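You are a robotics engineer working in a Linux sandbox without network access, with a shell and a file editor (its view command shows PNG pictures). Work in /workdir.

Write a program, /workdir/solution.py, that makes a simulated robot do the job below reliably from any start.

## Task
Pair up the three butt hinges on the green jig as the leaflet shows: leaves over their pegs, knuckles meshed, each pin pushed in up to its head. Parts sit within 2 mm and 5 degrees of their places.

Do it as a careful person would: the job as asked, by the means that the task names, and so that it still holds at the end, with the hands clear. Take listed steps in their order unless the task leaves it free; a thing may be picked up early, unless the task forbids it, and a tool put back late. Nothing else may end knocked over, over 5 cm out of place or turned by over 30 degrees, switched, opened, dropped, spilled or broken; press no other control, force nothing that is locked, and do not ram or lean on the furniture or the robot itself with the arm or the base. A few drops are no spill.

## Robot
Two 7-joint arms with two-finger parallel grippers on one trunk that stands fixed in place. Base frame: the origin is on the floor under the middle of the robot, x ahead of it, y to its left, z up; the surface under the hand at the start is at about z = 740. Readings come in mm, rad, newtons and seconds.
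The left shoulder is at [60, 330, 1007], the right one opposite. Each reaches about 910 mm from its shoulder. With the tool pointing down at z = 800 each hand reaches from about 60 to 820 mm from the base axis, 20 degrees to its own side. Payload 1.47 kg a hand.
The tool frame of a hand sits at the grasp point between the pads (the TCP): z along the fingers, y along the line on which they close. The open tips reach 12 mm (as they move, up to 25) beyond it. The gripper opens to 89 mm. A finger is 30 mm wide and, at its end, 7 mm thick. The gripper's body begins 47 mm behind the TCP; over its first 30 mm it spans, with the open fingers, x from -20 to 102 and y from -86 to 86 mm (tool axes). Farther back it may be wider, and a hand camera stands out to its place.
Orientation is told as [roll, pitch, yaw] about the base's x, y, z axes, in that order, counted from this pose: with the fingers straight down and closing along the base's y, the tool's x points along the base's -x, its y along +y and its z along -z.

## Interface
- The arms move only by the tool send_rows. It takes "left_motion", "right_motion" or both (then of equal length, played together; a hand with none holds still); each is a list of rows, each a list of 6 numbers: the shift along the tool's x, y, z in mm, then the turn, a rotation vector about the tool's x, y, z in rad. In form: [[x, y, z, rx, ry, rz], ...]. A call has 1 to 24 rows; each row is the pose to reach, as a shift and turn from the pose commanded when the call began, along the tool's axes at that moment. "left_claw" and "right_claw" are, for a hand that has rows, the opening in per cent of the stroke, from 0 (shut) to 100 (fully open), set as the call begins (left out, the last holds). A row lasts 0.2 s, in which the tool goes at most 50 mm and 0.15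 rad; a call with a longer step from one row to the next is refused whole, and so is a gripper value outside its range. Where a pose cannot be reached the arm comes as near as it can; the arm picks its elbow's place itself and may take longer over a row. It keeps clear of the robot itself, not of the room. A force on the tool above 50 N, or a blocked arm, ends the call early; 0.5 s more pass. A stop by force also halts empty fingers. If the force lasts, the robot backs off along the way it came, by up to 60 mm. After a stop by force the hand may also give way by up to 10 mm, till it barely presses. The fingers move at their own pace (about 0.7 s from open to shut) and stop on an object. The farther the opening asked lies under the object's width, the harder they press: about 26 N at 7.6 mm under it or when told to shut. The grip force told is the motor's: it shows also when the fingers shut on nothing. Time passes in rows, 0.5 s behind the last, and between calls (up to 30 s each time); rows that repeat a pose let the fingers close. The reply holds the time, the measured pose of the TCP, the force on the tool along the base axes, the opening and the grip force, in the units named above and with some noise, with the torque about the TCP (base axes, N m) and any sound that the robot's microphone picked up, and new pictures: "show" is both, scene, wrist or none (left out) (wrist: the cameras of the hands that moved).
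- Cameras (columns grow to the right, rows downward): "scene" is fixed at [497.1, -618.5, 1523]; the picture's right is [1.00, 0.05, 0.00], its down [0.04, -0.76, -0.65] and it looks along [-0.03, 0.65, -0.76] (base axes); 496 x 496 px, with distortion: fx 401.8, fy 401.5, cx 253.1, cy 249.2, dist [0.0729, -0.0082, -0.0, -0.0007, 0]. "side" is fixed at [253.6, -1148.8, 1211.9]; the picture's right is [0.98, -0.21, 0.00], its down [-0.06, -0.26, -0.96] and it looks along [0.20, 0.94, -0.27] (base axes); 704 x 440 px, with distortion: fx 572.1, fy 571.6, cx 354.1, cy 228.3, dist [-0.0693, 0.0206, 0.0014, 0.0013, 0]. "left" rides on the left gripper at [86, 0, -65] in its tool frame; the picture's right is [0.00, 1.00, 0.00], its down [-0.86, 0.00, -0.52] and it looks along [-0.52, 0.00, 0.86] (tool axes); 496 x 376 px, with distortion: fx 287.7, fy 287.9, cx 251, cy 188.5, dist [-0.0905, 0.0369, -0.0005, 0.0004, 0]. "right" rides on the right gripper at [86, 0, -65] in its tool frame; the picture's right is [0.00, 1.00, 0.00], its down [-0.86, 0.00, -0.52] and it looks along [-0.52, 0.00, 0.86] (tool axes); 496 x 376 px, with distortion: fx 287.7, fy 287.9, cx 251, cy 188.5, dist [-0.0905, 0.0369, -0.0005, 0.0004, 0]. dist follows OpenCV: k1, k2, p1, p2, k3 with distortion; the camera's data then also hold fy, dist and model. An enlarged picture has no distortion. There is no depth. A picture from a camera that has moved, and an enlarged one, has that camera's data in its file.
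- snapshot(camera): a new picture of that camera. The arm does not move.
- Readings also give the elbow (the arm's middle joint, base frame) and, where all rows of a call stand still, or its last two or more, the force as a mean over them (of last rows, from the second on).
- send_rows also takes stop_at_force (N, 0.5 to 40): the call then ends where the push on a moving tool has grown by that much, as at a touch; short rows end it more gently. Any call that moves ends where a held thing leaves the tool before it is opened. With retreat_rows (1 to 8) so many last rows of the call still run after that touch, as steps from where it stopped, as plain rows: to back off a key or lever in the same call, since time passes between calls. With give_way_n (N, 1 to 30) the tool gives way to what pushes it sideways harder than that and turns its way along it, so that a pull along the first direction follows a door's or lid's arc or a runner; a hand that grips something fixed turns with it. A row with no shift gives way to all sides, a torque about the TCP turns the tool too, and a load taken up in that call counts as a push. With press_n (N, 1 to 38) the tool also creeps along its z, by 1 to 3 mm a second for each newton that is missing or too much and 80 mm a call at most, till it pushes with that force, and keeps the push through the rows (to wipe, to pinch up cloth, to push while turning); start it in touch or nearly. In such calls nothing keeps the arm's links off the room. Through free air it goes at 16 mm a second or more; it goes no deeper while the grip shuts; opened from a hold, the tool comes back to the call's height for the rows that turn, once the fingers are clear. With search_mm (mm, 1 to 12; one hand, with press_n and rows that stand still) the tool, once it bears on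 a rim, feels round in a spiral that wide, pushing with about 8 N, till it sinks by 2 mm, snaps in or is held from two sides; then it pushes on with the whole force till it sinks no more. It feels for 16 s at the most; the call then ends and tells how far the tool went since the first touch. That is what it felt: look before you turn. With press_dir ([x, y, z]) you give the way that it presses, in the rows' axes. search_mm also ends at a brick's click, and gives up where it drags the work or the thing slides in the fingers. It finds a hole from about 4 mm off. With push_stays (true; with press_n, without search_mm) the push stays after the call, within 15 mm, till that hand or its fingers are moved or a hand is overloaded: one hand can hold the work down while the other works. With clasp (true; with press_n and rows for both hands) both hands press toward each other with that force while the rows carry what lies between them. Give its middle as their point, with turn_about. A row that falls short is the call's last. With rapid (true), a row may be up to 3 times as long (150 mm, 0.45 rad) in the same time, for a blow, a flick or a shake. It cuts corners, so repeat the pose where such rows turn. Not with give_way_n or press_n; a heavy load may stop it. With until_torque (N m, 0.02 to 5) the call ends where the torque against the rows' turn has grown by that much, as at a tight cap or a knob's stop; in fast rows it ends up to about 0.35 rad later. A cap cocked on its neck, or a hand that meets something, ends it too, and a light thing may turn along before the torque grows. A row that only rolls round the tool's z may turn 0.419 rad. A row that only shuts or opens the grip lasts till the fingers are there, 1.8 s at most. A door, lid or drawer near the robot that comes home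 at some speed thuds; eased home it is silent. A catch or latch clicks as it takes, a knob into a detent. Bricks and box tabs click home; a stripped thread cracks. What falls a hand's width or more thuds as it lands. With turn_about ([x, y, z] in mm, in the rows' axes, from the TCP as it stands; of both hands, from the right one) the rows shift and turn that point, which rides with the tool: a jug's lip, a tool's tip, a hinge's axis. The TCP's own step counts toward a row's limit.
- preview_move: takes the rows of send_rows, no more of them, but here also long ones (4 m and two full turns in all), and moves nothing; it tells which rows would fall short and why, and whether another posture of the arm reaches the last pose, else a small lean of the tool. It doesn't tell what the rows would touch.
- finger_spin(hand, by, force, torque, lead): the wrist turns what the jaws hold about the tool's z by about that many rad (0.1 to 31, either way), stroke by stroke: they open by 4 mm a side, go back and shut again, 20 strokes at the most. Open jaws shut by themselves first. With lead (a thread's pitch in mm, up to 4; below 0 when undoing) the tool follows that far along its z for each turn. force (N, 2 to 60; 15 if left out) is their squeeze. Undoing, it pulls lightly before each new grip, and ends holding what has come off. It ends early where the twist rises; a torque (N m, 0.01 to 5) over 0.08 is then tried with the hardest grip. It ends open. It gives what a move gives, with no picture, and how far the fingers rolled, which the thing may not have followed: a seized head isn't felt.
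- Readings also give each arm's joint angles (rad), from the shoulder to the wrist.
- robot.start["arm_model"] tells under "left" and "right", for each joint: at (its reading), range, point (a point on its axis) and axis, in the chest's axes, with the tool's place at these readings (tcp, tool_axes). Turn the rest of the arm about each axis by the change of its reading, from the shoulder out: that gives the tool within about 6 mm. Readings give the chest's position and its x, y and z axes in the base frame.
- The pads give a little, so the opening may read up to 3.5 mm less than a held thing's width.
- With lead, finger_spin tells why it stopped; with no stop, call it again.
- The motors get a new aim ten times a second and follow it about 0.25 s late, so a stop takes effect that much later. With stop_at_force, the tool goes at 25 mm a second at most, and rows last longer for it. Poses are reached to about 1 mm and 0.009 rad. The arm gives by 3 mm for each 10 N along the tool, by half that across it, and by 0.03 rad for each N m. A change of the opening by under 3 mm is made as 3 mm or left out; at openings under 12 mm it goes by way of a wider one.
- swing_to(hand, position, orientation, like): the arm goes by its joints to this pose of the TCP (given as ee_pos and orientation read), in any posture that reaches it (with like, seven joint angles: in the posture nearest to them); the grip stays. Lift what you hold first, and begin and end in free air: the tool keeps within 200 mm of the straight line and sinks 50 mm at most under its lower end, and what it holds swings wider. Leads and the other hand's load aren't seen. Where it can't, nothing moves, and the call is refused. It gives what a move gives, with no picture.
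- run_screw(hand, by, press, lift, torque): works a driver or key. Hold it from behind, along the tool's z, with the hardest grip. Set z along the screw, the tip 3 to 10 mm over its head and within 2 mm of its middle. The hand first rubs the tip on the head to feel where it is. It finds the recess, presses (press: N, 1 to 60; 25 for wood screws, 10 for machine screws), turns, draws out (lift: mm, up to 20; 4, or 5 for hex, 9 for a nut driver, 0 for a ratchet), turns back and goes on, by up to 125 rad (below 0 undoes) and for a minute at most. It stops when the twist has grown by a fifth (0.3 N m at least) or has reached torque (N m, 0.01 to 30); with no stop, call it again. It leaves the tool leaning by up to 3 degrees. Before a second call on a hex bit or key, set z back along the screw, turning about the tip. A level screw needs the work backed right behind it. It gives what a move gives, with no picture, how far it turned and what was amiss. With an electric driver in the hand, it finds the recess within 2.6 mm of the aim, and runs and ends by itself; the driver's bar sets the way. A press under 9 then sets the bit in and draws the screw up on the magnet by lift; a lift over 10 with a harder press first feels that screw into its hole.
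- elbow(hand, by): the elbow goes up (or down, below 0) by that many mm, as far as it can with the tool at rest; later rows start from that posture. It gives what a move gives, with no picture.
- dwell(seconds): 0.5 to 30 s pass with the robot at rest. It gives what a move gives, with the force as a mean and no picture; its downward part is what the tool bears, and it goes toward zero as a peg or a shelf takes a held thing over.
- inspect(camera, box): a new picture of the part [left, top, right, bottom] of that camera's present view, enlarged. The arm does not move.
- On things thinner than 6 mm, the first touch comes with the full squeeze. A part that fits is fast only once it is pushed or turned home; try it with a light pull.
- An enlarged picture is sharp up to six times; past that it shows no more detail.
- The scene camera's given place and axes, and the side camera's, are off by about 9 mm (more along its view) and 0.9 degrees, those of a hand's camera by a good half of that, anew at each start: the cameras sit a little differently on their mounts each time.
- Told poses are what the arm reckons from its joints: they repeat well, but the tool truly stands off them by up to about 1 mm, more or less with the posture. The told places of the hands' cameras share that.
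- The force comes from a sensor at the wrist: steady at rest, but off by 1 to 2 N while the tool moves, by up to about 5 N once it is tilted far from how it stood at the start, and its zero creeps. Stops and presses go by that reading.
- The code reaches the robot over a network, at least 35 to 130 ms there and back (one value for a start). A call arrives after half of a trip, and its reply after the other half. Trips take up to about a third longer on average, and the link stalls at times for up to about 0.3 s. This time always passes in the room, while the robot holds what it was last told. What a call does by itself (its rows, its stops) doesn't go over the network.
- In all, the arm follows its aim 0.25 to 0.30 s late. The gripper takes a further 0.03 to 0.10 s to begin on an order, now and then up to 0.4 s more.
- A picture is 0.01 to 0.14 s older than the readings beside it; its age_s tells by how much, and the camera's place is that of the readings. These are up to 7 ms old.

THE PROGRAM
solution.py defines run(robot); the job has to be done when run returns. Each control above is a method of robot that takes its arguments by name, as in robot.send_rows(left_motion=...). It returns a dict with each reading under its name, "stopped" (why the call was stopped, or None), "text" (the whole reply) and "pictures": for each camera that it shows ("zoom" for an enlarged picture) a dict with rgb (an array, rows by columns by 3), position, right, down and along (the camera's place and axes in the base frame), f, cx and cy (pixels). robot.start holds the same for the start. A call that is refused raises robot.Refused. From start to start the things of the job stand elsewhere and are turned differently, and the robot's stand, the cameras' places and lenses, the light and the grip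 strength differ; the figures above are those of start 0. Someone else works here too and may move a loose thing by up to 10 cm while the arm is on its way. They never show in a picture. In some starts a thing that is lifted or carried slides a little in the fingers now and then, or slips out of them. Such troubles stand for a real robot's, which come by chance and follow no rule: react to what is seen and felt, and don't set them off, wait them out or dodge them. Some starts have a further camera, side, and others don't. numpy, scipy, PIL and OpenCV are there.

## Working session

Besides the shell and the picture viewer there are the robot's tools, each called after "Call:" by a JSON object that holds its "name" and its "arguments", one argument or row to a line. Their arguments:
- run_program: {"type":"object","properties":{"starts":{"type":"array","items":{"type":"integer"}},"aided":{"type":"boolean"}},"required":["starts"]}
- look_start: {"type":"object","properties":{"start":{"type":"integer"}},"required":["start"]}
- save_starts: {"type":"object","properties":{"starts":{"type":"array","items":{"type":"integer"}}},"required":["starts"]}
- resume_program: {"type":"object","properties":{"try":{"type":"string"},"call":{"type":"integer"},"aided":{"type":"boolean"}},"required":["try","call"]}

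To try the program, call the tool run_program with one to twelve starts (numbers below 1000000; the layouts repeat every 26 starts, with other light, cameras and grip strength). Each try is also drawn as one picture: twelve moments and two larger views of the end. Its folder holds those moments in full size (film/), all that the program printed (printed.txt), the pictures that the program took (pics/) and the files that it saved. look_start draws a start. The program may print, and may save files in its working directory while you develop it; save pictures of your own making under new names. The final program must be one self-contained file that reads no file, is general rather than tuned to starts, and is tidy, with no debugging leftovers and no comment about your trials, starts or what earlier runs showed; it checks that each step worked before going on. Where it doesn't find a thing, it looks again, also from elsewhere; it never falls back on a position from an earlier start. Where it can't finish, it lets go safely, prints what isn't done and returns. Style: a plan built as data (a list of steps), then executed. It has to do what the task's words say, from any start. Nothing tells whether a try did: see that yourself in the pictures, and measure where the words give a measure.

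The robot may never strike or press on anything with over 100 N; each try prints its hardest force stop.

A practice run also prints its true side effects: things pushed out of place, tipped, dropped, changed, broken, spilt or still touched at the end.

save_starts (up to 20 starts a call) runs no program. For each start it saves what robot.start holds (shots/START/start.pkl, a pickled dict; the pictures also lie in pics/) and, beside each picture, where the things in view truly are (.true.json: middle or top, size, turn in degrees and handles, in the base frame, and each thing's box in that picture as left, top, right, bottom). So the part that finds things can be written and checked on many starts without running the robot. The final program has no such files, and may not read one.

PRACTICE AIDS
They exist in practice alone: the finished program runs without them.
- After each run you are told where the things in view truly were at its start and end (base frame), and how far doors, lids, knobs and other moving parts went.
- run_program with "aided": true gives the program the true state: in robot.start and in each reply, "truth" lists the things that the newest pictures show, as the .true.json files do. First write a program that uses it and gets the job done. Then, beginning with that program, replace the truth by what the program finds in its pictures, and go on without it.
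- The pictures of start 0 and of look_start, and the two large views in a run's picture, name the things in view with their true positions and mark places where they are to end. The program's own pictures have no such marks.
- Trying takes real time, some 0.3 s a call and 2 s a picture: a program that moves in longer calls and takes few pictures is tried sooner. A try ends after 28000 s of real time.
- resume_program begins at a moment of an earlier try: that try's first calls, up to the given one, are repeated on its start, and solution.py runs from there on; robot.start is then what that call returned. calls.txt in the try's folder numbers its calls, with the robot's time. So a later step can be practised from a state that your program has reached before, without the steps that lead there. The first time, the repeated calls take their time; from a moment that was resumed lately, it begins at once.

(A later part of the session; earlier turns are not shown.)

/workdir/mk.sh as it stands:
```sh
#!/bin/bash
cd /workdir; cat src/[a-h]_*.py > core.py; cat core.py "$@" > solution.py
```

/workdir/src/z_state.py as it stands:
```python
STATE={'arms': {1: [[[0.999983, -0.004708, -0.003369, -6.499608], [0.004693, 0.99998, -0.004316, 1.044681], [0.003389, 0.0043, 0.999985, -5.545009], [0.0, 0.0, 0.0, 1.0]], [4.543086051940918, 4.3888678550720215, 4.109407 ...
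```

```bash
cd /workdir && sed -n 330,600p src/g_job.py; cat src/z_dev.py src/z_resume.py src/z_state.py src/z_once.py
```

```text
        """Lay the held part on a clear place of the bench."""
        pose = self.bench.clear_place(self.arm, self.load.part, self.load.grip)
        self.carry_over(pose)
        self.carry(lifted(pose, 20), step=15, settle=0)
        self.set_down(pose)

    def fetch(self, part):
        """Have the part in a fitting grip, by way of the bench if need be, unless it turns out to be in its place."""
        for _ in range(5):
            if self.load:
                self.put_down()
            self.find(part)
            if part not in self.bench.handled and abs(self.bench.lies[part][2, 3] - part.racked[2, 3]) < 3:
                self.bench.racks[part] = self.bench.lies[part]
            self.bench.handled.add(part)
            offset = inv(self.arm.jig @ part.seat) @ self.bench.lies[part]
            settled = entered(part, offset) if part.is_pin else in_place(part, six(offset))
            if settled or self.pick_up(part):
                return
        raise Setback("there is no grip that would put it in place")

    # -- working at the jig

    def sight_jig(self, view, guess, without=None):
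        """The jig's pose as an unknown, and the sightings of it and of the parts in place that tell it."""
        jig = Unknown(guess, (1.5, 1.5, 1.0), (0.002, 0.002, 0.005))
        return jig, [view.sight(JIG, lambda: jig.pose)] + [
            view.sight(part.model, lambda part=part: jig.pose @ part.seat)
            for part in PARTS if part in self.bench.seated and part != without]

    def locate_jig(self, view, guess, screens=(), without=None):
        """The jig's pose by a picture. An arm's error changes with its posture, so the guess may be some way off."""
        best = 0.4, None
        for off in sorted(product(range(-8, 9, 4), repeat=2), key=norm):
            jig, seen = self.sight_jig(view, shift(*view.camera[:3, :2] @ off) @ guess, without)
            fit([*seen, view.sight_hand(), *screens], [jig])
            support = sum(one.support * one.shown for one in seen) / (sum(one.shown for one in seen) + 0.01)
            best = max(best, (support, jig.pose), key=itemgetter(0))
            if support > 0.68:
                break
        if best[1] is None:
            raise Setback("the jig is not clearly seen")
        return best[1]

    def watch(self, helper, spot):
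        """Have the idle arm turn its camera on a spot from the side."""
        helper.swing(helper.looking_at(spot, 300, -0.25, helper.side * math.pi / 2))
        backdrop = helper.look_closer()
        return Watch(helper, backdrop, self.locate_jig(backdrop, helper.jig))

    def measure_load(self, watch=None):
        """See how the part sits in the fingers, where it may have slid, and where the jig is from here."""
        arm, load, view = self.arm, self.load, self.arm.look()
        held = Sighting(view, load.part.model, lambda: view.from_tool @ load.pose, sought=False)
        jig, around = self.sight_jig(view, self.locate_jig(view, arm.jig, [held]))
        jigs, hands, cameras = [jig], [view.sight_hand()], [(view, load.part.model, lambda: view.from_tool)]
        if watch:
            beside = watch.arm.look_closer(watch.backdrop)
            same_jig, more = self.sight_jig(beside, watch.jig)
            jigs, around = jigs + [same_jig], around + more
            cameras.append((beside, load.part.centre_line,
                            lambda: inv(beside.camera) @ same_jig.pose @ inv(jig.pose) @ arm.pose))
            hands += [Sighting(beside, model, cameras[1][2], sought=False) for model in (view.hand, PALM)]

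        def sight_load(hold):
            return [Sighting(one, model, lambda tool=tool: tool() @ hold.pose) for one, model, tool in cameras]

        best = 0.4, None
        for slide in (0, -5, 5):
            hold = Unknown(load.pose @ shift(x=slide), (3, 1, 2), (0.03, 0.06, 0.02))
            seen = sight_load(hold)
            fit(seen + hands, [hold])
            if seen[0].support > best[0] + 0.05:
                best = seen[0].support, hold
        if (hold := best[1]) is None:
            raise Setback("it is not clearly seen in the fingers")
        fit(around + hands + sight_load(hold), jigs + [hold], (3, 2))
        arm.jig = jig.pose
        load.pose = inv(arm.pose) @ upright(arm.pose @ hold.pose) if load.part.is_pin else hold.pose

    def line_up(self, offset, watch=None):
        """Bring the held part to an offset from its seat, by sight."""
        place = self.load.part.seat @ offset
        self.measure_load()
        for _ in range(4):
            self.carry(self.arm.jig @ place, step=10, settle=3)
            self.measure_load(watch)
            error = six(inv(self.arm.jig @ place) @ self.load_pose())
            if norm(error[:3]) < 2 and norm(error[3:]) < 0.025:
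                return
        raise Setback("it does not line up")

    def off_seat(self):
        return six(inv(self.arm.jig @ self.load.part.seat) @ self.load_pose())

    def lower_leaf(self, part):
        self.carry_over(self.arm.jig @ part.seat)
        for x, y in NUDGES:
            self.line_up(shift(z=15))
            seat = self.arm.jig @ part.seat @ shift(x, y)
            self.carry(lifted(seat, 13), lifted(seat, self.bench.release_height(part)), step=1.2, force=6)
            if self.off_seat()[2] < 5.5:
                return
            self.carry(lifted(self.load_pose(), 15 - self.off_seat()[2]), step=3)
        raise Setback("it does not go over its pegs")

    def drawn_back(self):
        """The held pin's pose once it is drawn straight back out of the knuckles."""
        return self.load_pose() @ shift(x=-self.off_seat()[0] - self.load.part.hinge.length - SHORT_OF)

    def enter_pin(self, part):
        """Slide the held pin into the knuckles as far as it goes lightly, lined up with the other hand's camera too."""
        helper, length = self.arms[-self.arm.side], part.hinge.length
        start = shift(-length - SHORT_OF, 0, 0.5)
        self.carry_over(self.arm.jig @ part.seat @ start)
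        try:
            watch = self.watch(helper, apply(helper.jig @ part.seat, (-30, 0, 5)))
            for y, z in NUDGES:
                self.line_up(start, watch)
                seat = self.arm.jig @ part.seat @ shift(0, 1.5 * y, 0.5 + 1.5 * z)
                if self.carry(seat @ shift(x=-length - 2), seat @ shift(x=9 - length), step=1.5, force=5, settle=0):
                    self.carry(self.arm.jig @ part.seat @ shift(-LEFT_OUT, 0, 0.5), step=3, force=5, settle=0)
                if self.off_seat()[0] > -0.65 * length:
                    return
                self.carry(self.drawn_back(), step=4)
            raise Setback("it does not enter the knuckles")
        finally:
            self.park(helper)

    def push_home(self, part, out):
        """Push a pin that stands `out` from its seat with the shut fingers, until its head bears on the knuckle."""
        arm, seat = self.arm, self.arm.jig @ part.seat
        behind = seat @ shift(x=-out - 7)
        nose = self.bench.choose(arm, part, map(nose_on_head, (0.45, 0.6, 0.75, 0.3, 0.15)), [behind, seat])
        if not nose:
            raise Setback("there is no room behind it")
        self.travel(drawn_up(behind @ nose.pose, 45), 0)
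        if not arm.move(behind @ nose.pose, step=5, force=5):
            raise Setback("the hand does not get behind it")
        if arm.move(seat @ shift(x=-max(3, out / 8)) @ nose.pose, step=4, force=14, settle=0):
            arm.move(seat @ shift(x=3) @ nose.pose, step=1.5, force=7)
        else:
            self.bench.jammed.add(part)
        arm.move(shift(x=-8) @ arm.pose, step=4, settle=0)

    def seat_in(self, view, part):
        """The pose of a part's seat by one picture, and what may hide the part there."""
        arm = self.arm
        screen = view.sight(part.model, lambda: arm.jig @ part.seat, sought=False)
        arm.jig = self.locate_jig(view, arm.jig, [screen], without=part)
        around = self.sight_jig(view, arm.jig, without=part)[1]
        return arm.jig @ part.seat, [view.sight_hand()] + [replace(one, sought=False) for one in around]

    def seat_offset(self, views, part):
        """How far a part is off its seat in some pictures, the last from above; None if it is not seen there."""
        seats, screens = zip(*(self.seat_in(view, part) for view in views))
        if not part.is_pin:
            lies, radii, best = [Unknown(np.eye(4), 2, 0.03)], (8, 6, 4, 3, 2, 2), (0.6, None)
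        elif (reach := sticking_out(views[-1], part, seats[-1])) > 8:
            lies = [Unknown(shift(x=HEAD_LENGTH - reach + x), (2, 0.4, 0.4), 0.004) for x in (-1, 0, 1, 2)]
            radii, best = (3, 2, 2), (0.25, None)
        else:
            return None
        for lie in lies:
            seen = [view.sight(part.model, lambda seat=seat: seat @ lie.pose) for view, seat in zip(views, seats)]
            fit(sum(screens, seen), [lie], radii)
            if (support := min(one.support for one in seen)) > best[0]:
                best = support, six(lie.pose)
        return best[1]

    def check(self, hinge, parts):
        """Parts that do not show in their places, not even with a second look, count as loose. Gives the pictures."""
        spot = apply(self.arm.jig, (hinge.length / 2 - 20, hinge.station, 0))
        self.use_near(spot, self.arm.side)
        views = [self.look_at(spot, 200)]
        for part in parts:
            offset = self.seat_offset(views, part)
            if not in_place(part, offset) and len(views) == 1:
                views = self.look_aslant(spot, 1) + views
                offset = self.seat_offset(views, part)
            if not in_place(part, offset):
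                self.bench.seated.discard(part)
                raise Setback(f"the {part} is not in its place")
            self.bench.seated.add(part)
            self.bench.lies[part] = self.arm.jig @ part.seat
        return views

    def lay_leaf(self, part):
        self.fetch(part)
        if self.load:
            self.lower_leaf(part)
            self.release()
        beside = [leaf for leaf in part.hinge.leaves if leaf in self.bench.seated and leaf != part]
        self.check(part.hinge, beside + [part])

    def in_bore(self, part):
        """How far a pin that was left in the knuckles stands out from its seat; None if it is not there."""
        if self.load or not entered(part, inv(self.arm.jig @ part.seat) @ self.bench.lies[part]):
            return None
        views = self.check(part.hinge, part.hinge.leaves)
        offset = self.seat_offset(views, part)
        if offset is not None and offset[0] < -1.5 * LEFT_OUT:      # from above, one on the bench would look the same
            offset = self.seat_offset(self.look_aslant(part.middle(self.arm.jig @ part.seat), 1) + views, part)
        return None if offset is None else max(0, -offset[0])

    def draw_out(self, part, out):
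        """Take a pin that has jammed by its head again, and draw it out of the knuckles."""
        self.bench.jammed.discard(part)
        self.bench.lies[part] = self.arm.jig @ part.seat @ shift(x=-out)
        if not (grip := self.bench.fitting_grip(self.arm, part)):
            raise Setback("there is no room to grip it")
        self.grasp(part, grip)
        if not self.carry(self.drawn_back(), step=3, force=12):
            self.release()
            raise Setback("it is stuck")

    def insert_pin(self, part):
        out = self.in_bore(part)
        if out is None or (out > LEFT_OUT and part in self.bench.jammed):
            if out is None:
                self.fetch(part)
            else:
                self.draw_out(part, out)
            if self.load:
                self.enter_pin(part)
                self.release()
            if (out := self.in_bore(part)) is None:
                raise Setback("it is not in the knuckles")
        self.push_home(part, out)
        self.inspect(part.hinge)

    def inspect(self, hinge):
        self.check(hinge, hinge.leaves + (Part(hinge, 0),))

    def let_go(self):
        """Put down whatever is held and take both hands away."""
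        for way in (self.put_down, lambda: self.set_down(self.at_height(self.load_pose(), BENCH_Z))):
            if self.load:
                with suppress(Setback, self.arm.robot.Refused):
                    way()
        if self.arm:
            self.park(self.arm)


def on_bench(spot, jig):
    """Whether a spot lies on the stretch of bench that belongs to the jig."""
    return 270 < spot[0] < 880 and spot[1] > jig[1, 3] - 520


def entered(pin, pose):
    """Whether, by its pose in the frame of its seat, a pin has its tip in the knuckles."""
    x, y, z = apply(pose, (pin.hinge.length, 0, 0))
    return 0 < x < pin.hinge.length + 10 and math.hypot(y, z) < 5


def in_place(part, offset):
    """Whether, by its offset from the seat, a pin is in up to its head or a leaf is down over both its pegs."""
    if offset is None:
        return False
    if part.is_pin:
        return -1.3 < offset[0] < 4.5 and norm(offset[1:3]) < 2    # a head whose end is in shade seems to be farther in
    moves = apply(frame(offset[:3], offset[3:]), part.model.corners) - part.model.corners
    return norm(moves[:, :2], axis=1).max() < 2.3 and -5 < moves[:, 2].min() and moves[:, 2].max() < 0.55 * PEG_HEIGHT



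# ======== development logging
import pickle, traceback, sys, os, time
np.set_printoptions(precision=2,suppress=True,linewidth=200)
LOG=open('dev.txt','w'); N=[0]; CALL=[0]; TRUTH={}; PICS=[]; LAST={}; JOB=[None]; PEND=[]; JOINTS=[]
def log(*a): print(*a,file=LOG,flush=True)
def fmt(v): return '['+' '.join(f'{x:.1f}' for x in v[:3])+'|'+' '.join(f'{1000*x:.0f}' for x in v[3:])+']'
def pfmt(p): return '('+' '.join(f'{x:.0f}' for x in p[:3,3])+f' h{math.degrees(heading(p)):.0f} p{math.degrees(math.asin(p[2,0])):.0f} r{math.degrees(math.atan2(p[2,1],p[2,2])):.0f})'
def caller(skip=('carry','travel','look_at','carry_over','likeness','look_aslant')):
    f=sys._getframe(2)
    while f and (not isinstance(f.f_locals.get('self'),Job) or f.f_code.co_name in skip or f.f_code.co_name.startswith('<')): f=f.f_back
    return f.f_code.co_name if f else '?'
def draw(sightings,scale=2):
    ims={}
    for s in sightings:
        if not s.sought: continue
        im=ims.setdefault(id(s.view),cv2.resize(s.view.image[...,::-1].astype('uint8'),None,fx=scale,fy=scale,interpolation=cv2.INTER_CUBIC))
        keep=s.support,s.shown; r=s.measure(sightings,2); s.support,s.shown=keep
        if not r: continue
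        for q,o in zip(s.view.pixels(apply(s.place(),s.model.points[r[0]])),r[2]):
            x,y=np.round((q+.5)*scale-.5).astype(int); im[y:y+2,x:x+2]=(0,255,0) if abs(o)<.9 else (0,0,255)
    return list(ims.values())
_fit=fit
def fit(sightings,unknowns,*a,**k):
    r=_fit(sightings,unknowns,*a,**k); N[0]+=1; c=caller()
    sup=' '.join(f'{s.support:.2f}/{s.shown:.1f}' for s in sightings if s.sought and s.shown>.02)
    if c=='measure_load' and not a:
        if unknowns[0].spread[0]==3: PEND.append(np.mean([s.support for s in sightings if s.sought]))
        return r
    if c in('recognise','confirm') and np.mean([s.support for s in sightings if s.sought])<0.6: return r
    if c=='locate_jig':
        LAST['tries']=LAST.get('tries',0)+1; LAST['sup']=max(LAST.get('sup',0),sum(s.support*s.shown for s in sightings if s.sought)/(sum(s.shown for s in sightings if s.sought)+.01)); return r
    log(f'   f{N[0]}',c,' '.join(fmt(u.offset) for u in unknowns[:3]),pfmt(unknowns[0].pose) if c in('recognise','confirm') else '','sup',sup)
    cv2.imwrite(f'f{N[0]:03d}.jpg',np.hstack([i[:740] for i in draw(sightings)[-2:]]) if c=='measure_load' else draw(sightings)[-1])
    return r
_move=Arm.move
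def move(self,*p,**k):
    r=_move(self,*p,**k); e=six(inv(p[-1])@self.pose); e[:3]=(self.pose-p[-1])[:3,3]
    if k.get('force') or not r: log(f'   c{CALL[0]}',caller(),self.name[0],self.pose[:3,3].round(1),'err',fmt(e),'F',LAST['r'][self.name+'_force'],'gap',self.gap,(self.stopped or '')[:90], '' if r else 'SHORT')
    if not r and not self.stopped: log('   TEXT',' | '.join(l for l in LAST['r']['text'].split('\n') if not l.startswith(('left_','right_','chest','time')))[:200],LAST['r'][self.name+'_joint angles'])
    return r
Arm.move=move
_dip=Arm.dip
def dip(self,pose,corners):
    r=_dip(self,pose,corners); log(f'   c{CALL[0]} CROSS',self.name[0],f'dip {r:.0f} z {pose[2,3]:.0f}',self.angles[[2,4,5,6]]); return r
Arm.dip=dip
def wrap(cls,name,before=None,after=None):
    f=getattr(cls,name)
    def g(self,*a,**k):
        if before: before(self,*a,**k)
        r=f(self,*a,**k)
        if after: after(r,self,*a,**k)
        return r
    setattr(cls,name,g)
def tname(p): return str(p).replace('pin','button-head pin')
def terr(part,pose):
    t=TRUTH.get(tname(part))
    return '' if t is None or pose is None else f"truth-est {(np.array(t['centre'])-part.middle(pose)).round(1)} yaw {(t['yaw']+(-90 if part.side>0 else 90)-math.degrees(heading(pose))+180)%360-180:.0f} tilt {t['tilt']}"
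wrap(Arm,'set_gap',after=lambda r,s,g: log(f'   c{CALL[0]} gap',s.gap,'F',LAST['r'][s.name+'_force'],s.stopped or ''))
for _n in ('recognise','confirm'): wrap(Job,_n,after=lambda r,s,part,views,*a: log(f'  RECOG c{CALL[0]} {part} q {r[0]:.2f} v{2+2*len(a)}',r[1] is not None and pfmt(r[1]),terr(part,r[1])))
def _ml0(s,h=None): PEND.clear(); LAST['hold']=s.load.pose
def _ml(r,s,h=None):
    d=six(inv(LAST['hold'])@s.load.pose)
    log(f'  HELD c{CALL[0]}',fmt(d),'sups',' '.join(f'{100*x:.0f}' for x in PEND),terr(s.load.part,s.load_pose()),'SLID' if norm(d[:3])>3 or norm(d[4:])>.04 else '')
wrap(Job,'measure_load',_ml0,_ml)
wrap(Job,'seat_offset',None,lambda r,s,v,part,*a: log(f'  SEAT c{CALL[0]} {part}',r is not None and fmt(r),terr(part,s.arm.jig@part.seat)))
def gfmt(T): return f'yaw {math.atan2(T[0,1],-T[1,1]):.2f} lean {math.atan2(T[2,0],-T[2,2]):.2f} roll {-math.asin(T[2,1]):.2f}'
for _n in ('fitting_grip','righting_grip','any_grip'):
    wrap(Bench,_n,after=lambda r,s,arm,part,_n=_n: log('  GRIP',arm.name,_n,r and (f'{gfmt(s.lies[part]@r.pose)} width {r.width:.0f} spare {r.spare} ease {s.ease(arm,s.lies[part]@r.pose):.2f}')))
wrap(Bench,'way_out',after=lambda r,s,arm,part: log('  GRIP way_out',arm.name,r and (pfmt(r[0]),pfmt(r[1]))))
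wrap(Bench,'clear_place',after=lambda r,s,arm,part,grip: log('  PUTDOWN at',pfmt(r),gfmt(r@grip.pose)))
def _step(step):
    def act(job,*a):
        JOB[0]=job; log('==',step.title,'call',CALL[0],'t',LAST.get('r',{}).get('time_s'))
        try: step.action(job,*a)
        except Exception as e:
            log('SETBACK',f'c{CALL[0]}',step.title,':',type(e).__name__,e,'' if isinstance(e,Setback) else traceback.format_exc()); raise
        if step.action is Job.take_stock:
            log('  wall',job.bench.wall,'jig',pfmt(job.arm.jig),'d',job.bench.wall-job.arm.jig[1,3])
            for p,l in job.bench.lies.items():
                if (p.side>0)==(a[0]>0): log('  STOCK',p,p in job.bench.racks,terr(p,l))
    return Step(step.title,act,step.subjects,step.part,step.tries)
PLAN=[_step(s) for s in PLAN]
class Spy:
    def __init__(s,r): s._r=r; s.start=r.start; s.Refused=r.Refused
    def __getattr__(s,n):
        f=getattr(s._r,n)
        def g(**k):
            try: r=f(**k)
            except s.Refused as e:
                log('   REFUSED',n,str(e)[:200]); raise
            CALL[0]+=1
            if 'time_s' in r and 'left_force' in r: LAST['r']=r
            if 'left_joint angles' in r: JOINTS.append((CALL[0],n,caller(()),r['left_joint angles'],r['right_joint angles'],r['left_elbow'],r['right_elbow'],r['left_ee_pos'],r['right_ee_pos'],r.get('stopped')))
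            job=JOB[0]; held=tname(job.load.part) if job and job.load else None
            for t in r.get('truth') or []:
                key=t['name']+('L' if t['name']=='parts board' and t['centre'][1]>0 else ''); o=TRUTH.get(key); TRUTH[key]=t
                if o and key!=held and any(w in key for w in ('leaf','pin','board')) and (norm(np.subtract(o['centre'],t['centre']))>3.5 or abs((o['yaw']-t['yaw']+180)%360-180)>3):
                    log('   TRUTH c%d'%CALL[0],key,o['centre'],o['yaw'],'->',t['centre'],t['yaw'],'tilt',t['tilt'])
            if held in TRUTH and caller(())!='release' and 'left_force' in r and r.get('truth') and any(t['name']==held for t in r['truth']):
                a=job.arm; P=frame(r[a.name+'_ee_pos']); P[:3,:3]=Rotation.from_euler('xyz',r[a.name+'_orientation']).as_matrix()@TOOL_AT_ZERO
                t=TRUTH[held]; c=apply(inv(P),t['centre']); o=LAST.get('inhand')
                if o and o[0] is job.load and norm(c-o[1])>2.6: log('   SLIDE c%d'%CALL[0],caller(()),held,(P[:3,:3]@(c-o[1])).round(1),'tilt',o[2],'->',t['tilt'],'at',t['centre'],'gap',r[a.name+'_finger_gap'])
                LAST['inhand']=job.load,c,t['tilt']
            if r.get('stopped') and 'force' not in r['stopped'] and 'push' not in r['stopped']: log('   STOP c%d'%CALL[0],n,r['stopped'][:150])
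            snd=[l for l in r.get('text','').split('\n') if 'sound' in l.lower() or 'heard' in l.lower()]
            if snd: log('   SOUND',snd)
            if n in('snapshot','inspect'):
                a=job and job.arms[1 if k['camera']=='left' else -1]
                PICS.append(dict(call=CALL[0],who=caller(),pic=r['pictures'].get('zoom') or r['pictures'][k['camera']],truth=r.get('truth'),side=a.side,gap=a.gap,mount=a.mount,wood=a.wood,jig=a.jig,pose=a.pose,
                    seated=[PARTS.index(p) for p in job.bench.seated],lies={PARTS.index(p):l for p,l in job.bench.lies.items()},load=job.load and (PARTS.index(job.load.part),job.load.pose)))
            return r
        return g
_run=run
def run(robot):
    t0=time.process_time()
    try: _run(Spy(robot))
    except Exception: log(traceback.format_exc()); print('EXC',traceback.format_exc()[-300:])
    log('END calls',CALL[0],'t',LAST['r']['time_s'],'cpu',round(time.process_time()-t0))
    job=JOB[0]
    if TRUTH: log('FINAL',' '.join(f"{norm(np.array(TRUTH[tname(p)]['centre'])-p.middle(job.arm.jig@p.seat)):.1f}" for p in PARTS if tname(p) in TRUTH))
    pickle.dump((JOINTS,robot.start['arm_model'],robot.start['chest position'],job.bench.wall),open('joints.pkl','wb'))
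    pickle.dump(PICS,open('pics.pkl','wb'))
def _lj(r,s,view,guess,*a,**k):
    d=(r-guess)[:3,3]
    log(f'   JIG c{CALL[0]}',d.round(1),f"sup {LAST['sup']:.2f} tries {LAST['tries']}",'FAR' if LAST['tries']>1 else '')
wrap(Job,'locate_jig',lambda *a,**k: LAST.update(tries=0,sup=0),_lj)

# ======== development: resume with the state of an earlier try
def resumed(job):
    for s in (1,-1):
        a=job.arms[s]; a.mount,a.wood,a.jig=(np.array(x) for x in STATE['arms'][s])
    job.bench.wall=STATE['wall']; job.bench.seated={PARTS[i] for i in STATE['seated']}
    job.bench.lies={PARTS[i]:np.array(l) for i,l in STATE['lies'].items()}
    job.bench.racks={PARTS[i]:np.array(l) for i,l in STATE['racks'].items()}
    job.bench.handled=set(job.bench.seated)|{PARTS[STATE['part']]}
    job.arm=job.arms[STATE['side']]; job.arm.look(); job.arms[-STATE["side"]].look()
PLAN=[_step(Step('resume',resumed))]+[s for s in PLAN if s.part is PARTS[STATE['part']] or s.part==PARTS[STATE['part']]]

STATE={'arms': {1: [[[0.999983, -0.004708, -0.003369, -6.499608], [0.004693, 0.99998, -0.004316, 1.044681], [0.003389, 0.0043, 0.999985, -5.545009], [0.0, 0.0, 0.0, 1.0]], [4.543086051940918, 4.3888678550720215, 4.109407901763916], [[0.999999, 0.001201, -0.000676, 664.000885], [-0.001199, 0.999996, 0.002385, 89.596733], [0.000679, -0.002384, 0.999997, 739.580068], [0.0, 0.0, 0.0, 1.0]]], -1: [[[0.999997, -0.001183, -0.00196, -1.375539], [0.001197, 0.999977, 0.006663, 3.27668], [0.001952, -0.006665, 0.999976, 1.746517], [0.0, 0.0, 0.0, 1.0]], [4.653079986572266, 4.452246189117432, 4.164312839508057], [[0.999991, -0.000366, 0.004327, 665.571743], [0.000352, 0.999994, 0.003319, 89.738627], [-0.004329, -0.003317, 0.999985, 740.031964], [0.0, 0.0, 0.0, 1.0]]]}, 'wall': 638.8659472344971, 'seated': [6, 7, 1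, 4, 0, 3, 2, 5], 'lies': {1: [[0.999998, 0.002048, 0.000409, 714.016112], [-0.002049, 0.999996, 0.002055, 186.89825], [-0.000405, -0.002056, 0.999998, 773.203495], [0.0, 0.0, 0.0, 1.0]], 2: [[0.999998, 0.001822, 0.000492, 664.00767], [-0.001824, 0.999995, 0.002558, 187.096884], [-0.000487, -0.002559, 0.999997, 779.222306], [0.0, 0.0, 0.0, 1.0]], 4: [[0.999999, 5.4e-05, 0.001597, 709.936493], [-6e-05, 0.999992, 0.003902, 90.074936], [-0.001597, -0.003902, 0.999991, 774.093673], [0.0, 0.0, 0.0, 1.0]], 5: [[0.999999, 0.000222, 0.001642, 665.981045], [-0.000229, 0.999991, 0.004325, 90.159959], [-0.001641, -0.004325, 0.999989, 780.097784], [0.0, 0.0, 0.0, 1.0]], 7: [[0.999992, -0.001055, 0.003922, 703.92345], [0.001042, 0.999993, 0.003454, -7.974251], [-0.003926, -0.00345, 0.999986, 773.972521], [0.0, 0.0, 0.0, 1.0]], 8: [[0.999928, 0.000682, -0.012002, 621.922196], [-0.000692, 0.999999, -0.000837, -7.38937], [0.012001, 0.000845, 0.999928, 780.835238], [0.0, 0.0, 0.0, 1.0]], 0: [[0.999997, 0.002483, 0.000658, 714.0172], [-0.002485, 0.99999, 0.00369, 187.038226], [-0.000649, -0.003692, 0.999993, 773.112487], [0.0, 0.0, 0.0, 1.0]], 3: [[0.999998, 0.000336, 0.001821, 709.953043], [-0.000344, 0.999991, 0.004187, 90.110177], [-0.001819, -0.004188, 0.99999, 774.067178], [0.0, 0.0, 0.0, 1.0]], 6: [[0.999993, -0.000161, 0.003787, 703.742045], [0.000148, 0.999993, 0.003604, -8.110808], [-0.003788, -0.003604, 0.999986, 774.196996], [0.0, 0.0, 0.0, 1.0]]}, 'racks': {0: [[0.827017, -0.562172, -0.0023, 589.235003], [0.562172, 0.82702, -0.000757, 214.061341], [0.002328, -0.000667, 0.999997, 761.666252], [0.0, 0.0, 0.0, 1.0]], 1: [[0.996698, 0.081196, -0.000795, 588.616167], [-0.081195, 0.996698, 0.000546, -135.927738], [0.000837, -0.000479, 1.0, 761.470774], [0.0, 0.0, 0.0, 1.0]], 2: [[0.984558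, -0.175058, -0.000698, 695.990294], [0.175058, 0.984558, -0.000124, -152.573128], [0.000709, 0.0, 1.0, 764.776865], [0.0, 0.0, 0.0, 1.0]], 3: [[0.827428, -0.56157, -0.001365, 507.691901], [0.561571, 0.827428, 0.000891, 334.12858], [0.000629, -0.001504, 0.999999, 761.723754], [0.0, 0.0, 0.0, 1.0]], 4: [[0.996683, 0.081379, -0.000287, 582.645212], [-0.081379, 0.996683, -0.000336, -209.595113], [0.000259, 0.000358, 1.0, 761.506038], [0.0, 0.0, 0.0, 1.0]], 5: [[0.984808, -0.173648, 0.0, 705.09861], [0.173648, 0.984808, 0.0, -201.243509], [0.0, 0.0, 1.0, 765.0], [0.0, 0.0, 0.0, 1.0]], 6: [[0.819152, -0.573576, 0.0, 548.367505], [0.573576, 0.819152, 0.0, 277.279337], [0.0, 0.0, 1.0, 762.0], [0.0, 0.0, 0.0, 1.0]], 7: [[0.996351, 0.085352, 0.000764, 594.346967], [-0.08535, 0.99635, -0.001671, -67.140037], [-0.000904, 0.0016, 0.999998, 761.988733], [0.0, 0.0, 0.0, 1.0]], 8: [[0.984808, -0.173648, 0.0, 712.406087], [0.173648, 0.984808, 0.0, -250.552294], [0.0, 0.0, 1.0, 765.0], [0.0, 0.0, 0.0, 1.0]]}, 'part': 8, 'side': -1}
PLAN=[replace(s,tries=1) for s in PLAN[:8]]
```

```bash
cd /workdir && cp solution.py old/solution_058.py && ./mk.sh src/z_dev.py && cat runs/058_start43/pics/2[3-5]*_right.json | head -c 1500; ls; cat mkstate.py 2>/dev/null
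```

```text
{"position": [662.7, -57.5, 992.6], "right": [-0.0012, -1.0, -0.0013], "down": [-0.9919, 0.0013, -0.127], "along": [0.127, 0.0011, -0.9919], "f": 287.7, "cx": 251.0, "cy": 188.5, "fy": 287.9, "dist": [-0.0905, 0.0369, -0.0005, 0.0004, 0], "model": "radial", "age_s": 0.017}{"position": [672.5, -127.2, 994.1], "right": [0.0011, -1.0, 0.0026], "down": [-0.9954, -0.0014, -0.0957], "along": [0.0957, -0.0025, -0.9954], "f": 287.7, "cx": 251.0, "cy": 188.5, "fy": 287.9, "dist": [-0.0905, 0.0369, -0.0005, 0.0004, 0], "model": "radial", "age_s": 0.047}{"position": [642.8, -160.6, 994.9], "right": [0.0028, -1.0, -0.0017], "down": [-0.9989, -0.0028, -0.0475], "along": [0.0475, 0.0018, -0.9989], "f": 287.7, "cx": 251.0, "cy": 188.5, "fy": 287.9, "dist": [-0.0905, 0.0369, -0.0005, 0.0004, 0], "model": "radial", "age_s": 0.028}{"position": [677.0, -219.5, 994.7], "right": [-0.0004, -1.0, -0.0011], "down": [-0.9969, 0.0005, -0.0788], "along": [0.0788, 0.0012, -0.9969], "f": 287.7, "cx": 251.0, "cy": 188.5, "fy": 287.9, "dist": [-0.0905, 0.0369, -0.0005, 0.0004, 0], "model": "radial", "age_s": 0.041}{"position": [661.9, -303.4, 966.2], "right": [-0.0007, -0.8777, -0.4792], "down": [-0.9979, 0.0322, -0.0574], "along": [0.0659, 0.478, -0.8758], "f": 287.7, "cx": 251.0, "cy": 188.5, "fy": 287.9, "dist": [-0.0905, 0.0369, -0.0005, 0.0004, 0], "model": "radial", "age_s": 0.038}{"position": [662.8, -83.5, 966.1], "right": [0.0013, -0.8771, 0.4803], "down": [-0.9981, -0.0305, -0.053], "along": [0.0__pycache__
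ba0.py
cal.pkl
core.py
core_fix.py
core_old.py
dbg.py
dev.txt
ds.pkl
ds.py
ds2.py
e1.py
e2.py
ed.py
geo0.pkl
geo1.pkl
geofit.py
gfing.py
gjig.pkl
gjig.py
gleaf.py
gpin.py
he0.npy
helper.pkl
jl.py
lay.py
lib0.py
mk.sh
mont.py
off.py
old
pics
res.py
runs
shots
sim1.py
sim2.py
sim3.py
sim4.py
sim5.py
sim6.py
sim7.py
sim8.py
sim9.py
sm.sh
solution.py
src
start0
sv.sh
t1.py
t10.py
t11.py
t12.py
t13.py
t14.py
t15.py
t16.pkl
t16.py
t17.py
t18.py
t19.py
t2.py
t20.py
t21.py
t22.py
t23.py
t24.py
t25.log
t25.pkl
t25.py
t26.py
t27.py
t28.py
t29.py
t3.py
t30.py
t31.py
t32.py
t33.py
t34.py
t35.py
t36.py
t37.py
t38.py
t39.py
t39_0.log
t39_1.log
t4.py
t40.py
t41.py
t42.py
t43.py
t44.py
t45.py
t45_core.pkl
t45_core_old.pkl
t45a.log
t45b.log
t46.py
t48.py
t49.py
t5.py
t50.py
t50_0.pkl
t50_1.pkl
t51.py
t52.py
t52_0.pkl
t52_1.pkl
t6.py
t7.py
t8.py
t9.py
tri.py
v
```

Call:
{"name": "run_program", "arguments": {
  "starts": [43],
  "aided": true
}}

```text
start 43: the program ran to its end; ended at 521 s after 340 calls; force stops 0; side effects: none; picture: runs/059_start43/film.png
truly, at the start (base frame, mm): steel three-knuckle leaf middle [664.0, 249.0, 768.0], turned 118.0 degrees; steel two-knuckle leaf middle [603.0, -224.0, 768.0], turned -87.0 degrees; steel button-head pin middle [730.0, -213.0, 765.0], turned -91.0 degrees; brass three-knuckle leaf middle [597.0, 376.0, 768.0], turned 118.0 degrees; brass two-knuckle leaf middle [606.0, -296.0, 768.0], turned -87.0 degrees; brass button-head pin middle [723.0, -263.0, 765.0], turned -91.0 degrees; black three-knuckle leaf middle [631.0, 312.0, 768.0], turned 118.0 degrees; black two-knuckle leaf middle [599.0, -152.0, 768.0], turned -87.0 degrees; black button-head pin middle [715.0, -313.0, 765.0], turned -91.0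 degrees; parts board middle [603.0, -224.0, 751.0], turned -87.0 degrees; pin cradle middle [720.0, -262.0, 752.0], turned -91.0 degrees
truly, at the end (base frame, mm): steel three-knuckle leaf middle [714.0, 104.0, 780.0], turned 90.0 degrees; steel two-knuckle leaf middle [714.0, 72.0, 780.0], turned -90.0 degrees; steel button-head pin middle [708.0, 88.0, 780.0], turned -90.0 degrees; brass three-knuckle leaf middle [708.0, 4.0, 780.0], turned 90.0 degrees; brass two-knuckle leaf middle [708.0, -25.0, 780.0], turned -90.0 degrees; brass button-head pin middle [702.0, -10.0, 780.0], turned -90.0 degrees; black three-knuckle leaf middle [702.0, -95.0, 780.0], turned 90.0 degrees; black two-knuckle leaf middle [702.0, -121.0, 780.0], turned -90.0 degrees; black button-head pin middle [695.0, -108.0, 780.0], turned -90.0 degrees; parts board middle [631.0, 312.0, 751.0], turned -62.0 degrees; parts board middle [603.0, -224.0, 751.0], turned -87.0 degrees; grooved roller middle [579.0, -550.0, 748.0], turned -90.0 degrees; grooved roller middle [564.0, -625.0, 748.0], turned -90.0 degrees
All three hinges are paired up.
```

```bash
cd /workdir && cat res.py; cat sv.sh; cat sm.sh; grep -n "^==" runs/059_start43/dev.txt
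```

```text
# usage: res.py run call part  -> builds solution.py to resume that try at that call
from off import *
import sys,os
run,c,part=sys.argv[1],int(sys.argv[2]),int(sys.argv[3]); P=load(run)
nxt=next(p for p in P if p['call']>c); before=[p for p in P if p['call']<=nxt['call']]
arms={s:[next(p for p in reversed(before) if p['side']==s)[k].round(6).tolist() for k in ('mount','wood','jig')] for s in (1,-1)}
first=next(p for p in P if len(p['lies'])==9)
wall=pickle.load(open(f'runs/{run}/joints.pkl','rb'))[3]
racks={}
for i in range(9):
    racks[i]=first['lies'][i]
    for p in before:
        if p['who']=='grasp' and i in p['lies'] and norm((p['lies'][i]-first['lies'][i])[:3,3])<15 and norm(p['pose'][:2,3]-p['lies'][i][:2,3])<60: racks[i]=p['lies'][i]; break
S=dict(arms=arms,wall=float(wall),seated=nxt['seated'],lies={i:l.round(6).tolist() for i,l in nxt['lies'].items()},racks={i:l.round(6).tolist() for i,l in racks.items()},part=part,side=[p for p in P if p['call']<=c][-1]['side'])
open('src/z_state.py','w').write(f'\nSTATE={S!r}\n'); os.system('./mk.sh src/z_dev.py src/z_state.py src/z_resume.py')
#!/bin/bash
cd /workdir; grep -v "^   f\|gap [0-9.]* F\|CROSS\|GRIP.*None" runs/$1*/dev.txt | cut -c1-${W:-160} | head -${N:-60}
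#!/bin/bash
# short summary of runs
cd /workdir; for d in "$@"; do for r in runs/${d}*; do echo "# $r"; grep -h "SETBACK\|SLID\|SHORT\|STOP\|TRUTH\|REFUSED\|SOUND\|PUTDOWN\|^END\|^FINAL\|Error" $r/dev.txt | cut -c1-${W:-190} | head -${N:-25}; done; done
1:== find the jig call 0 t None
2:== calibrate the right camera call 4 t 8.2
6:== look over the parts on the right call 14 t 21.6
14:== calibrate the left camera call 20 t 29.8
18:== look over the parts on the left call 30 t 56.6
23:== lay the steel three-knuckle leaf over its pegs call 36 t 64.6
42:== lay the steel two-knuckle leaf over its pegs call 61 t 105.9
64:== push the steel pin in up to its head call 88 t 142.6
118:== lay the brass three-knuckle leaf over its pegs call 135 t 211.9
137:== lay the brass two-knuckle leaf over its pegs call 162 t 251.3
159:== push the brass pin in up to its head call 189 t 288.7
205:== lay the black three-knuckle leaf over its pegs call 231 t 352.7
224:== lay the black two-knuckle leaf over its pegs call 258 t 391.7
246:== push the black pin in up to its head call 285 t 430.1
295:== inspect the steel hinge call 330 t 505.7
308:== inspect the brass hinge call 334 t 510.5
```

```bash
cd /workdir && python3 - <<'E'
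import cv2,numpy as np,glob
fs=sorted(glob.glob('runs/058_start43/pics/*_right.png'))
print([f.split('/')[-1][:3] for f in fs])
sel=[f for f in fs if f.split('/')[-1][:3] in ('238','241','245','248','252','256')]
ims=[cv2.imread(f) for f in sel]
cv2.imwrite('v/s43.png',np.vstack([np.hstack(ims[:3]),np.hstack(ims[3:6])]))
E
```

```text
['000', '005', '010', '013', '017', '021', '024', '111', '115', '119', '126', '128', '136', '141', '144', '149', '158', '160', '172', '185', '220', '223', '227', '238', '241', '245', '248', '252', '256', '262', '265', '269', '273', '279', '282', '286', '290', '296', '299', '302', '307', '312', '315', '319', '323', '328', '331', '335', '339', '344', '347', '351', '355']
```

View /workdir/v/s43.png

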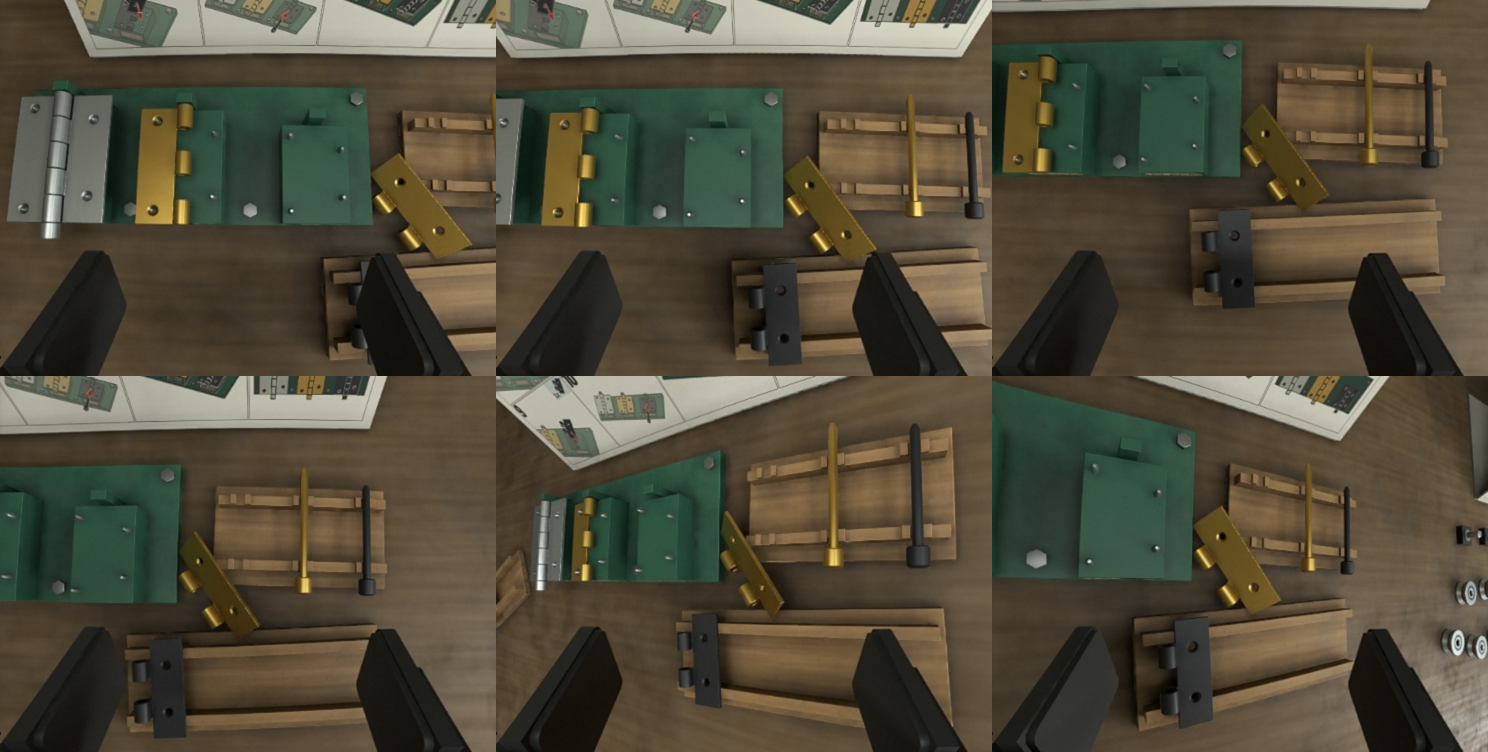

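```bash
cd /workdir && python3 res.py 059_start43 178 4 && python3 - <<'E'
import numpy as np
exec(open('/workdir/src/z_state.py').read())
print(STATE['seated'],STATE['side'],np.round(STATE['lies'][4],2),np.round(STATE['racks'][4],2))
l=np.eye(4); l[:3,3]=(680,-150,800); STATE['lies'][4]=l.tolist()
open('/workdir/src/z_state.py','w').write(f'\nSTATE={STATE!r}\n')
E
./mk.sh src/z_dev.py src/z_state.py src/z_resume.py
```

```text
[1, 3, 2, 0] -1 [[  1.     0.    -0.   708.02]
 [ -0.     1.    -0.   -10.3 ]
 [  0.     0.     1.   801.87]
 [  0.     0.     0.     1.  ]] [[ 1.0000e+00 -9.0000e-02  0.0000e+00  6.0298e+02]
 [ 9.0000e-02  1.0000e+00  0.0000e+00 -2.8000e+02]
 [ 0.0000e+00  0.0000e+00  1.0000e+00  7.6200e+02]
 [ 0.0000e+00  0.0000e+00  0.0000e+00  1.0000e+00]]
```

Call:
{"name": "resume_program", "arguments": {
  "try": "058_start43",
  "call": 202,
  "aided": true
}}

```text
start 43: the program ran to its end; ended at 653 s after 141 calls; force stops 0; side effects: none; picture: runs/060_start43/film.png
truly, at the start (base frame, mm): steel three-knuckle leaf middle [664.0, 249.0, 768.0], turned 118.0 degrees; steel two-knuckle leaf middle [603.0, -224.0, 768.0], turned -87.0 degrees; steel button-head pin middle [730.0, -213.0, 765.0], turned -91.0 degrees; brass three-knuckle leaf middle [597.0, 376.0, 768.0], turned 118.0 degrees; brass two-knuckle leaf middle [606.0, -296.0, 768.0], turned -87.0 degrees; brass button-head pin middle [723.0, -263.0, 765.0], turned -91.0 degrees; black three-knuckle leaf middle [631.0, 312.0, 768.0], turned 118.0 degrees; black two-knuckle leaf middle [599.0, -152.0, 768.0], turned -87.0 degrees; black button-head pin middle [715.0, -313.0, 765.0], turned -91.0 degrees; parts board middle [603.0, -224.0, 751.0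], turned -87.0 degrees; pin cradle middle [720.0, -262.0, 752.0], turned -91.0 degrees
truly, at the end (base frame, mm): steel three-knuckle leaf middle [714.0, 104.0, 780.0], turned 90.0 degrees; steel two-knuckle leaf middle [714.0, 72.0, 780.0], turned -90.0 degrees; steel button-head pin middle [707.0, 88.0, 780.0], turned -90.0 degrees; brass three-knuckle leaf middle [708.0, 4.0, 780.0], turned 90.0 degrees; brass two-knuckle leaf middle [708.0, -25.0, 780.0], turned -90.0 degrees; brass button-head pin middle [723.0, -264.0, 765.0], turned -91.0 degrees; black three-knuckle leaf middle [631.0, 312.0, 768.0], turned 118.0 degrees; black two-knuckle leaf middle [599.0, -152.0, 768.0], turned -86.0 degrees; black button-head pin middle [716.0, -314.0, 765.0], turned -91.0 degrees; parts board middle [631.0, 312.0, 751.0], turned -62.0 degrees; parts board middle [603.0, -224.0, 751.0], turned -87.0 degrees; grooved roller middle [579.0, -550.0, 748.0], turned -90.0 degrees; grooved roller middle [564.0, -625.0, 748.0], turned -90.0 degrees
Could not lay the brass two-knuckle leaf over its pegs: the hand does not get there.
Could not lay the brass two-knuckle leaf over its pegs: the hand does not get there.
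Could not lay the brass two-knuckle leaf over its pegs: the hand does not get there.
Could not lay the brass two-knuckle leaf over its pegs: it slipped out of the fingers.
All three hinges are paired up.
```

```bash
cd /workdir && W=260 N=100 ./sv.sh 060
```

```text
== resume call 0 t None
== lay the brass two-knuckle leaf over its pegs call 2 t None
  RECOG c8 brass two-knuckle leaf q 0.68 v2 (669 -183 744 h35 p-3 r-37) truth-est [ 0.3  0.8 -0.3] yaw 4 tilt 43
  RECOG c15 brass two-knuckle leaf q 0.81 v4 (669 -184 743 h35 p-4 r-43) truth-est [ 0.6  0.4 -0.3] yaw 4 tilt 43
  GRIP right any_grip yaw -2.59 lean -0.00 roll -0.68 width 3 spare 10 ease 1.00
   c17 grasp r [ 665.2 -216.   879.6] err [-38.9 80.4 -0.4|372 831 -1067] F [0.5, -0.5, 0.7] gap 88.9  SHORT
   TEXT right hand out of reach, approached as far as the arm can: row 15 (row 15: the arm is stretched; short by 6.0 mm and 0.087 rad) | right joints allow a turn about the tool's z of: [1.571, -4.712] [0.216, 1.178, 0.243, 0.45, -0.414, 1.922, 1.585]
SETBACK c17 lay the brass two-knuckle leaf over its pegs : Setback the hand does not get there 
== lay the brass two-knuckle leaf over its pegs call 17 t 374.4
  RECOG c23 brass two-knuckle leaf q 0.73 v2 (668 -181 747 h-145 p2 r-138) truth-est [-2.6  5.2  4.9] yaw -176 tilt 43
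  RECOG c30 brass two-knuckle leaf q 0.77 v4 (668 -182 746 h-145 p3 r-138) truth-est [-2.4  5.5  6.1] yaw -176 tilt 43
  GRIP right any_grip yaw -2.59 lean -0.00 roll -0.70 width 3 spare 10 ease 1.00
   c32 grasp r [ 664.4 -216.4  878.9] err [-38.7 79.0 -1.1|383 869 -1085] F [0.6, -0.8, 0.8] gap 88.9  SHORT
   TEXT right hand out of reach, approached as far as the arm can: row 15 (row 15: the arm is stretched; short by 8.0 mm and 0.122 rad) | right joints allow a turn about the tool's z of: [1.571, -4.538] [0.251, 1.187, 0.126, 0.433, -0.332, 1.925, 1.529]
SETBACK c32 lay the brass two-knuckle leaf over its pegs : Setback the hand does not get there 
== lay the brass two-knuckle leaf over its pegs call 32 t 422.6
  RECOG c38 brass two-knuckle leaf q 0.77 v2 (668 -181 746 h-145 p2 r-138) truth-est [-2.8  5.3  5.6] yaw -176 tilt 43
  RECOG c45 brass two-knuckle leaf q 0.76 v4 (668 -182 746 h-145 p4 r-138) truth-est [-2.4  5.6  5.9] yaw -176 tilt 43
  GRIP right any_grip yaw -2.59 lean -0.00 roll -0.70 width 3 spare 10 ease 1.00
   c47 grasp r [ 664.5 -216.6  881. ] err [-38.2 78.4 1.0|383 854 -1068] F [0.6, -0.4, 1.1] gap 88.9  SHORT
   TEXT right hand out of reach, approached as far as the arm can: row 15 (row 15: the arm is stretched; short by 7.0 mm and 0.105 rad) | right joints allow a turn about the tool's z of: [1.571, -4.538] [0.257, 1.185, 0.087, 0.428, -0.291, 1.925, 1.538]
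SETBACK c47 lay the brass two-knuckle leaf over its pegs : Setback the hand does not get there 
== lay the brass two-knuckle leaf over its pegs call 47 t 465.9
  RECOG c53 brass two-knuckle leaf q 0.67 v2 (672 -189 739 h35 p-3 r-56) truth-est [-0.7  2.7  2.9] yaw 4 tilt 43
  RECOG c60 brass two-knuckle leaf q 0.65 v4 (669 -183 743 h35 p-3 r-37) truth-est [0.2 1.2 0.2] yaw 4 tilt 43
  GRIP right any_grip yaw -2.60 lean 0.00 roll -0.57 width 3 spare 10 ease 1.00
   c66 grasp r [ 661.4 -227.1  777.6] err [0.5 -0.5 0.3|-1 -6 -1] F [-0.5, -1.3, -0.2] gap 12.9  
   TRUTH c67 brass two-knuckle leaf [674.0, -188.0, 757.0] -51.0 -> [678.0, -190.0, 759.0] -55.0 tilt 56
  PUTDOWN at (493 13 780 h-57 p-71 r-64) yaw 2.04 lean 1.15 roll -0.00
   REFUSED swing_to it found no way there; nothing moved
   REFUSED swing_to it found no way there; nothing moved
   c75 set_down r [499.2 -19.8 825.5] err [0.7 0.0 1.3|0 -1 -1] F [-1.2, -1.5, 2.4] gap 2.7  
  RECOG c84 brass two-knuckle leaf q 0.90 v2 (466 40 740 h-64 p0 r-0) truth-est [ 0.7  0.3 -0.5] yaw -0 tilt 0
  RECOG c90 brass two-knuckle leaf q 0.97 v2 (466 40 740 h-64 p0 r-0) truth-est [ 0.5  0.1 -0.4] yaw -0 tilt 0
  RECOG c96 brass two-knuckle leaf q 0.90 v4 (466 40 740 h-64 p0 r-1) truth-est [ 0.5  0.1 -0.6] yaw -0 tilt 0
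  GRIP right fitting_grip yaw -1.11 lean 0.45 roll 0.03 width 41 spare 10 ease 1.00
   c101 grasp r [446.6  45.2 768.8] err [-0.4 0.2 0.3|-2 -3 4] F [0.4, 0.9, 0.3] gap 50.9  
   SLIDE c104 carry brass two-knuckle leaf [ -4.    4.5 -64.5] tilt 0 -> 0 at [450.0, 38.0, 746.0] gap 0.0
   STOP c104 send_rows stopped in row 4 (right hand): the held thing left the tool; the commanded pose is now the measured one
   c104 carry_high r [446.6  45.1 834.2] err [-0.0 0.5 -74.9|2 -1 0] F [0.4, 0.8, 0.1] gap 0.0 stopped in row 4 (right hand): the held thing left the tool; the commanded pose is now the SHORT
SETBACK c105 lay the brass two-knuckle leaf over its pegs : Setback it slipped out of the fingers 
== lay the brass two-knuckle leaf over its pegs call 105 t 600.2
  RECOG c112 brass two-knuckle leaf q 0.94 v2 (460 47 740 h-49 p0 r-0) truth-est [ 0.5  0.4 -0.4] yaw -0 tilt 0
  RECOG c118 brass two-knuckle leaf q 0.86 v4 (460 47 740 h-49 p0 r-1) truth-est [ 0.4  0.4 -0.4] yaw -0 tilt 0
  GRIP right fitting_grip yaw -0.85 lean 0.45 roll 0.03 width 41 spare 10 ease 1.00
   c123 grasp r [440.5  46.3 768.1] err [-0.2 -0.5 -0.2|1 -1 -3] F [-0.1, 1.0, 0.1] gap 50.9  
   JIG c128 [-0.3  0.2  0.4] sup 0.81 tries 1 
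  HELD c128 [0.4 -0.4 -1.0|12 -0 4] sups 80 50 55 truth-est [ 0.2  0.2 -0.4] yaw -0 tilt 1 
   JIG c130 [-0.1 -0.  -0.1] sup 0.81 tries 1 
  HELD c130 [0.0 0.0 0.1|-0 -1 -0] sups 82 54 54 truth-est [ 1.1  0.3 -0.3] yaw 0 tilt 0 
   c131 lower_leaf r [694.3 -26.  806.5] err [-0.2 -0.3 -0.3|-0 -0 -1] F [-0.5, 1.1, -1.1] gap 40.7  
   JIG c137 [ 0.2 -0.  -0. ] sup 0.76 tries 1 
  SEAT c137 brass three-knuckle leaf [0.1 -0.1 -0.9|-4 -6 3] truth-est [ 0.2 -0.2 -0.6] yaw 0 tilt 0
   JIG c137 [-0. -0. -0.] sup 0.80 tries 1 
  SEAT c137 brass two-knuckle leaf [-0.2 -0.3 -0.9|-13 3 0] truth-est [ 0.2 -0.2 -0.6] yaw 0 tilt 0
END calls 139 t 652.8 cpu 148
FINAL 0.6 0.6 0.6 0.6 0.6 255.1 413.6 108.0 207.4
```

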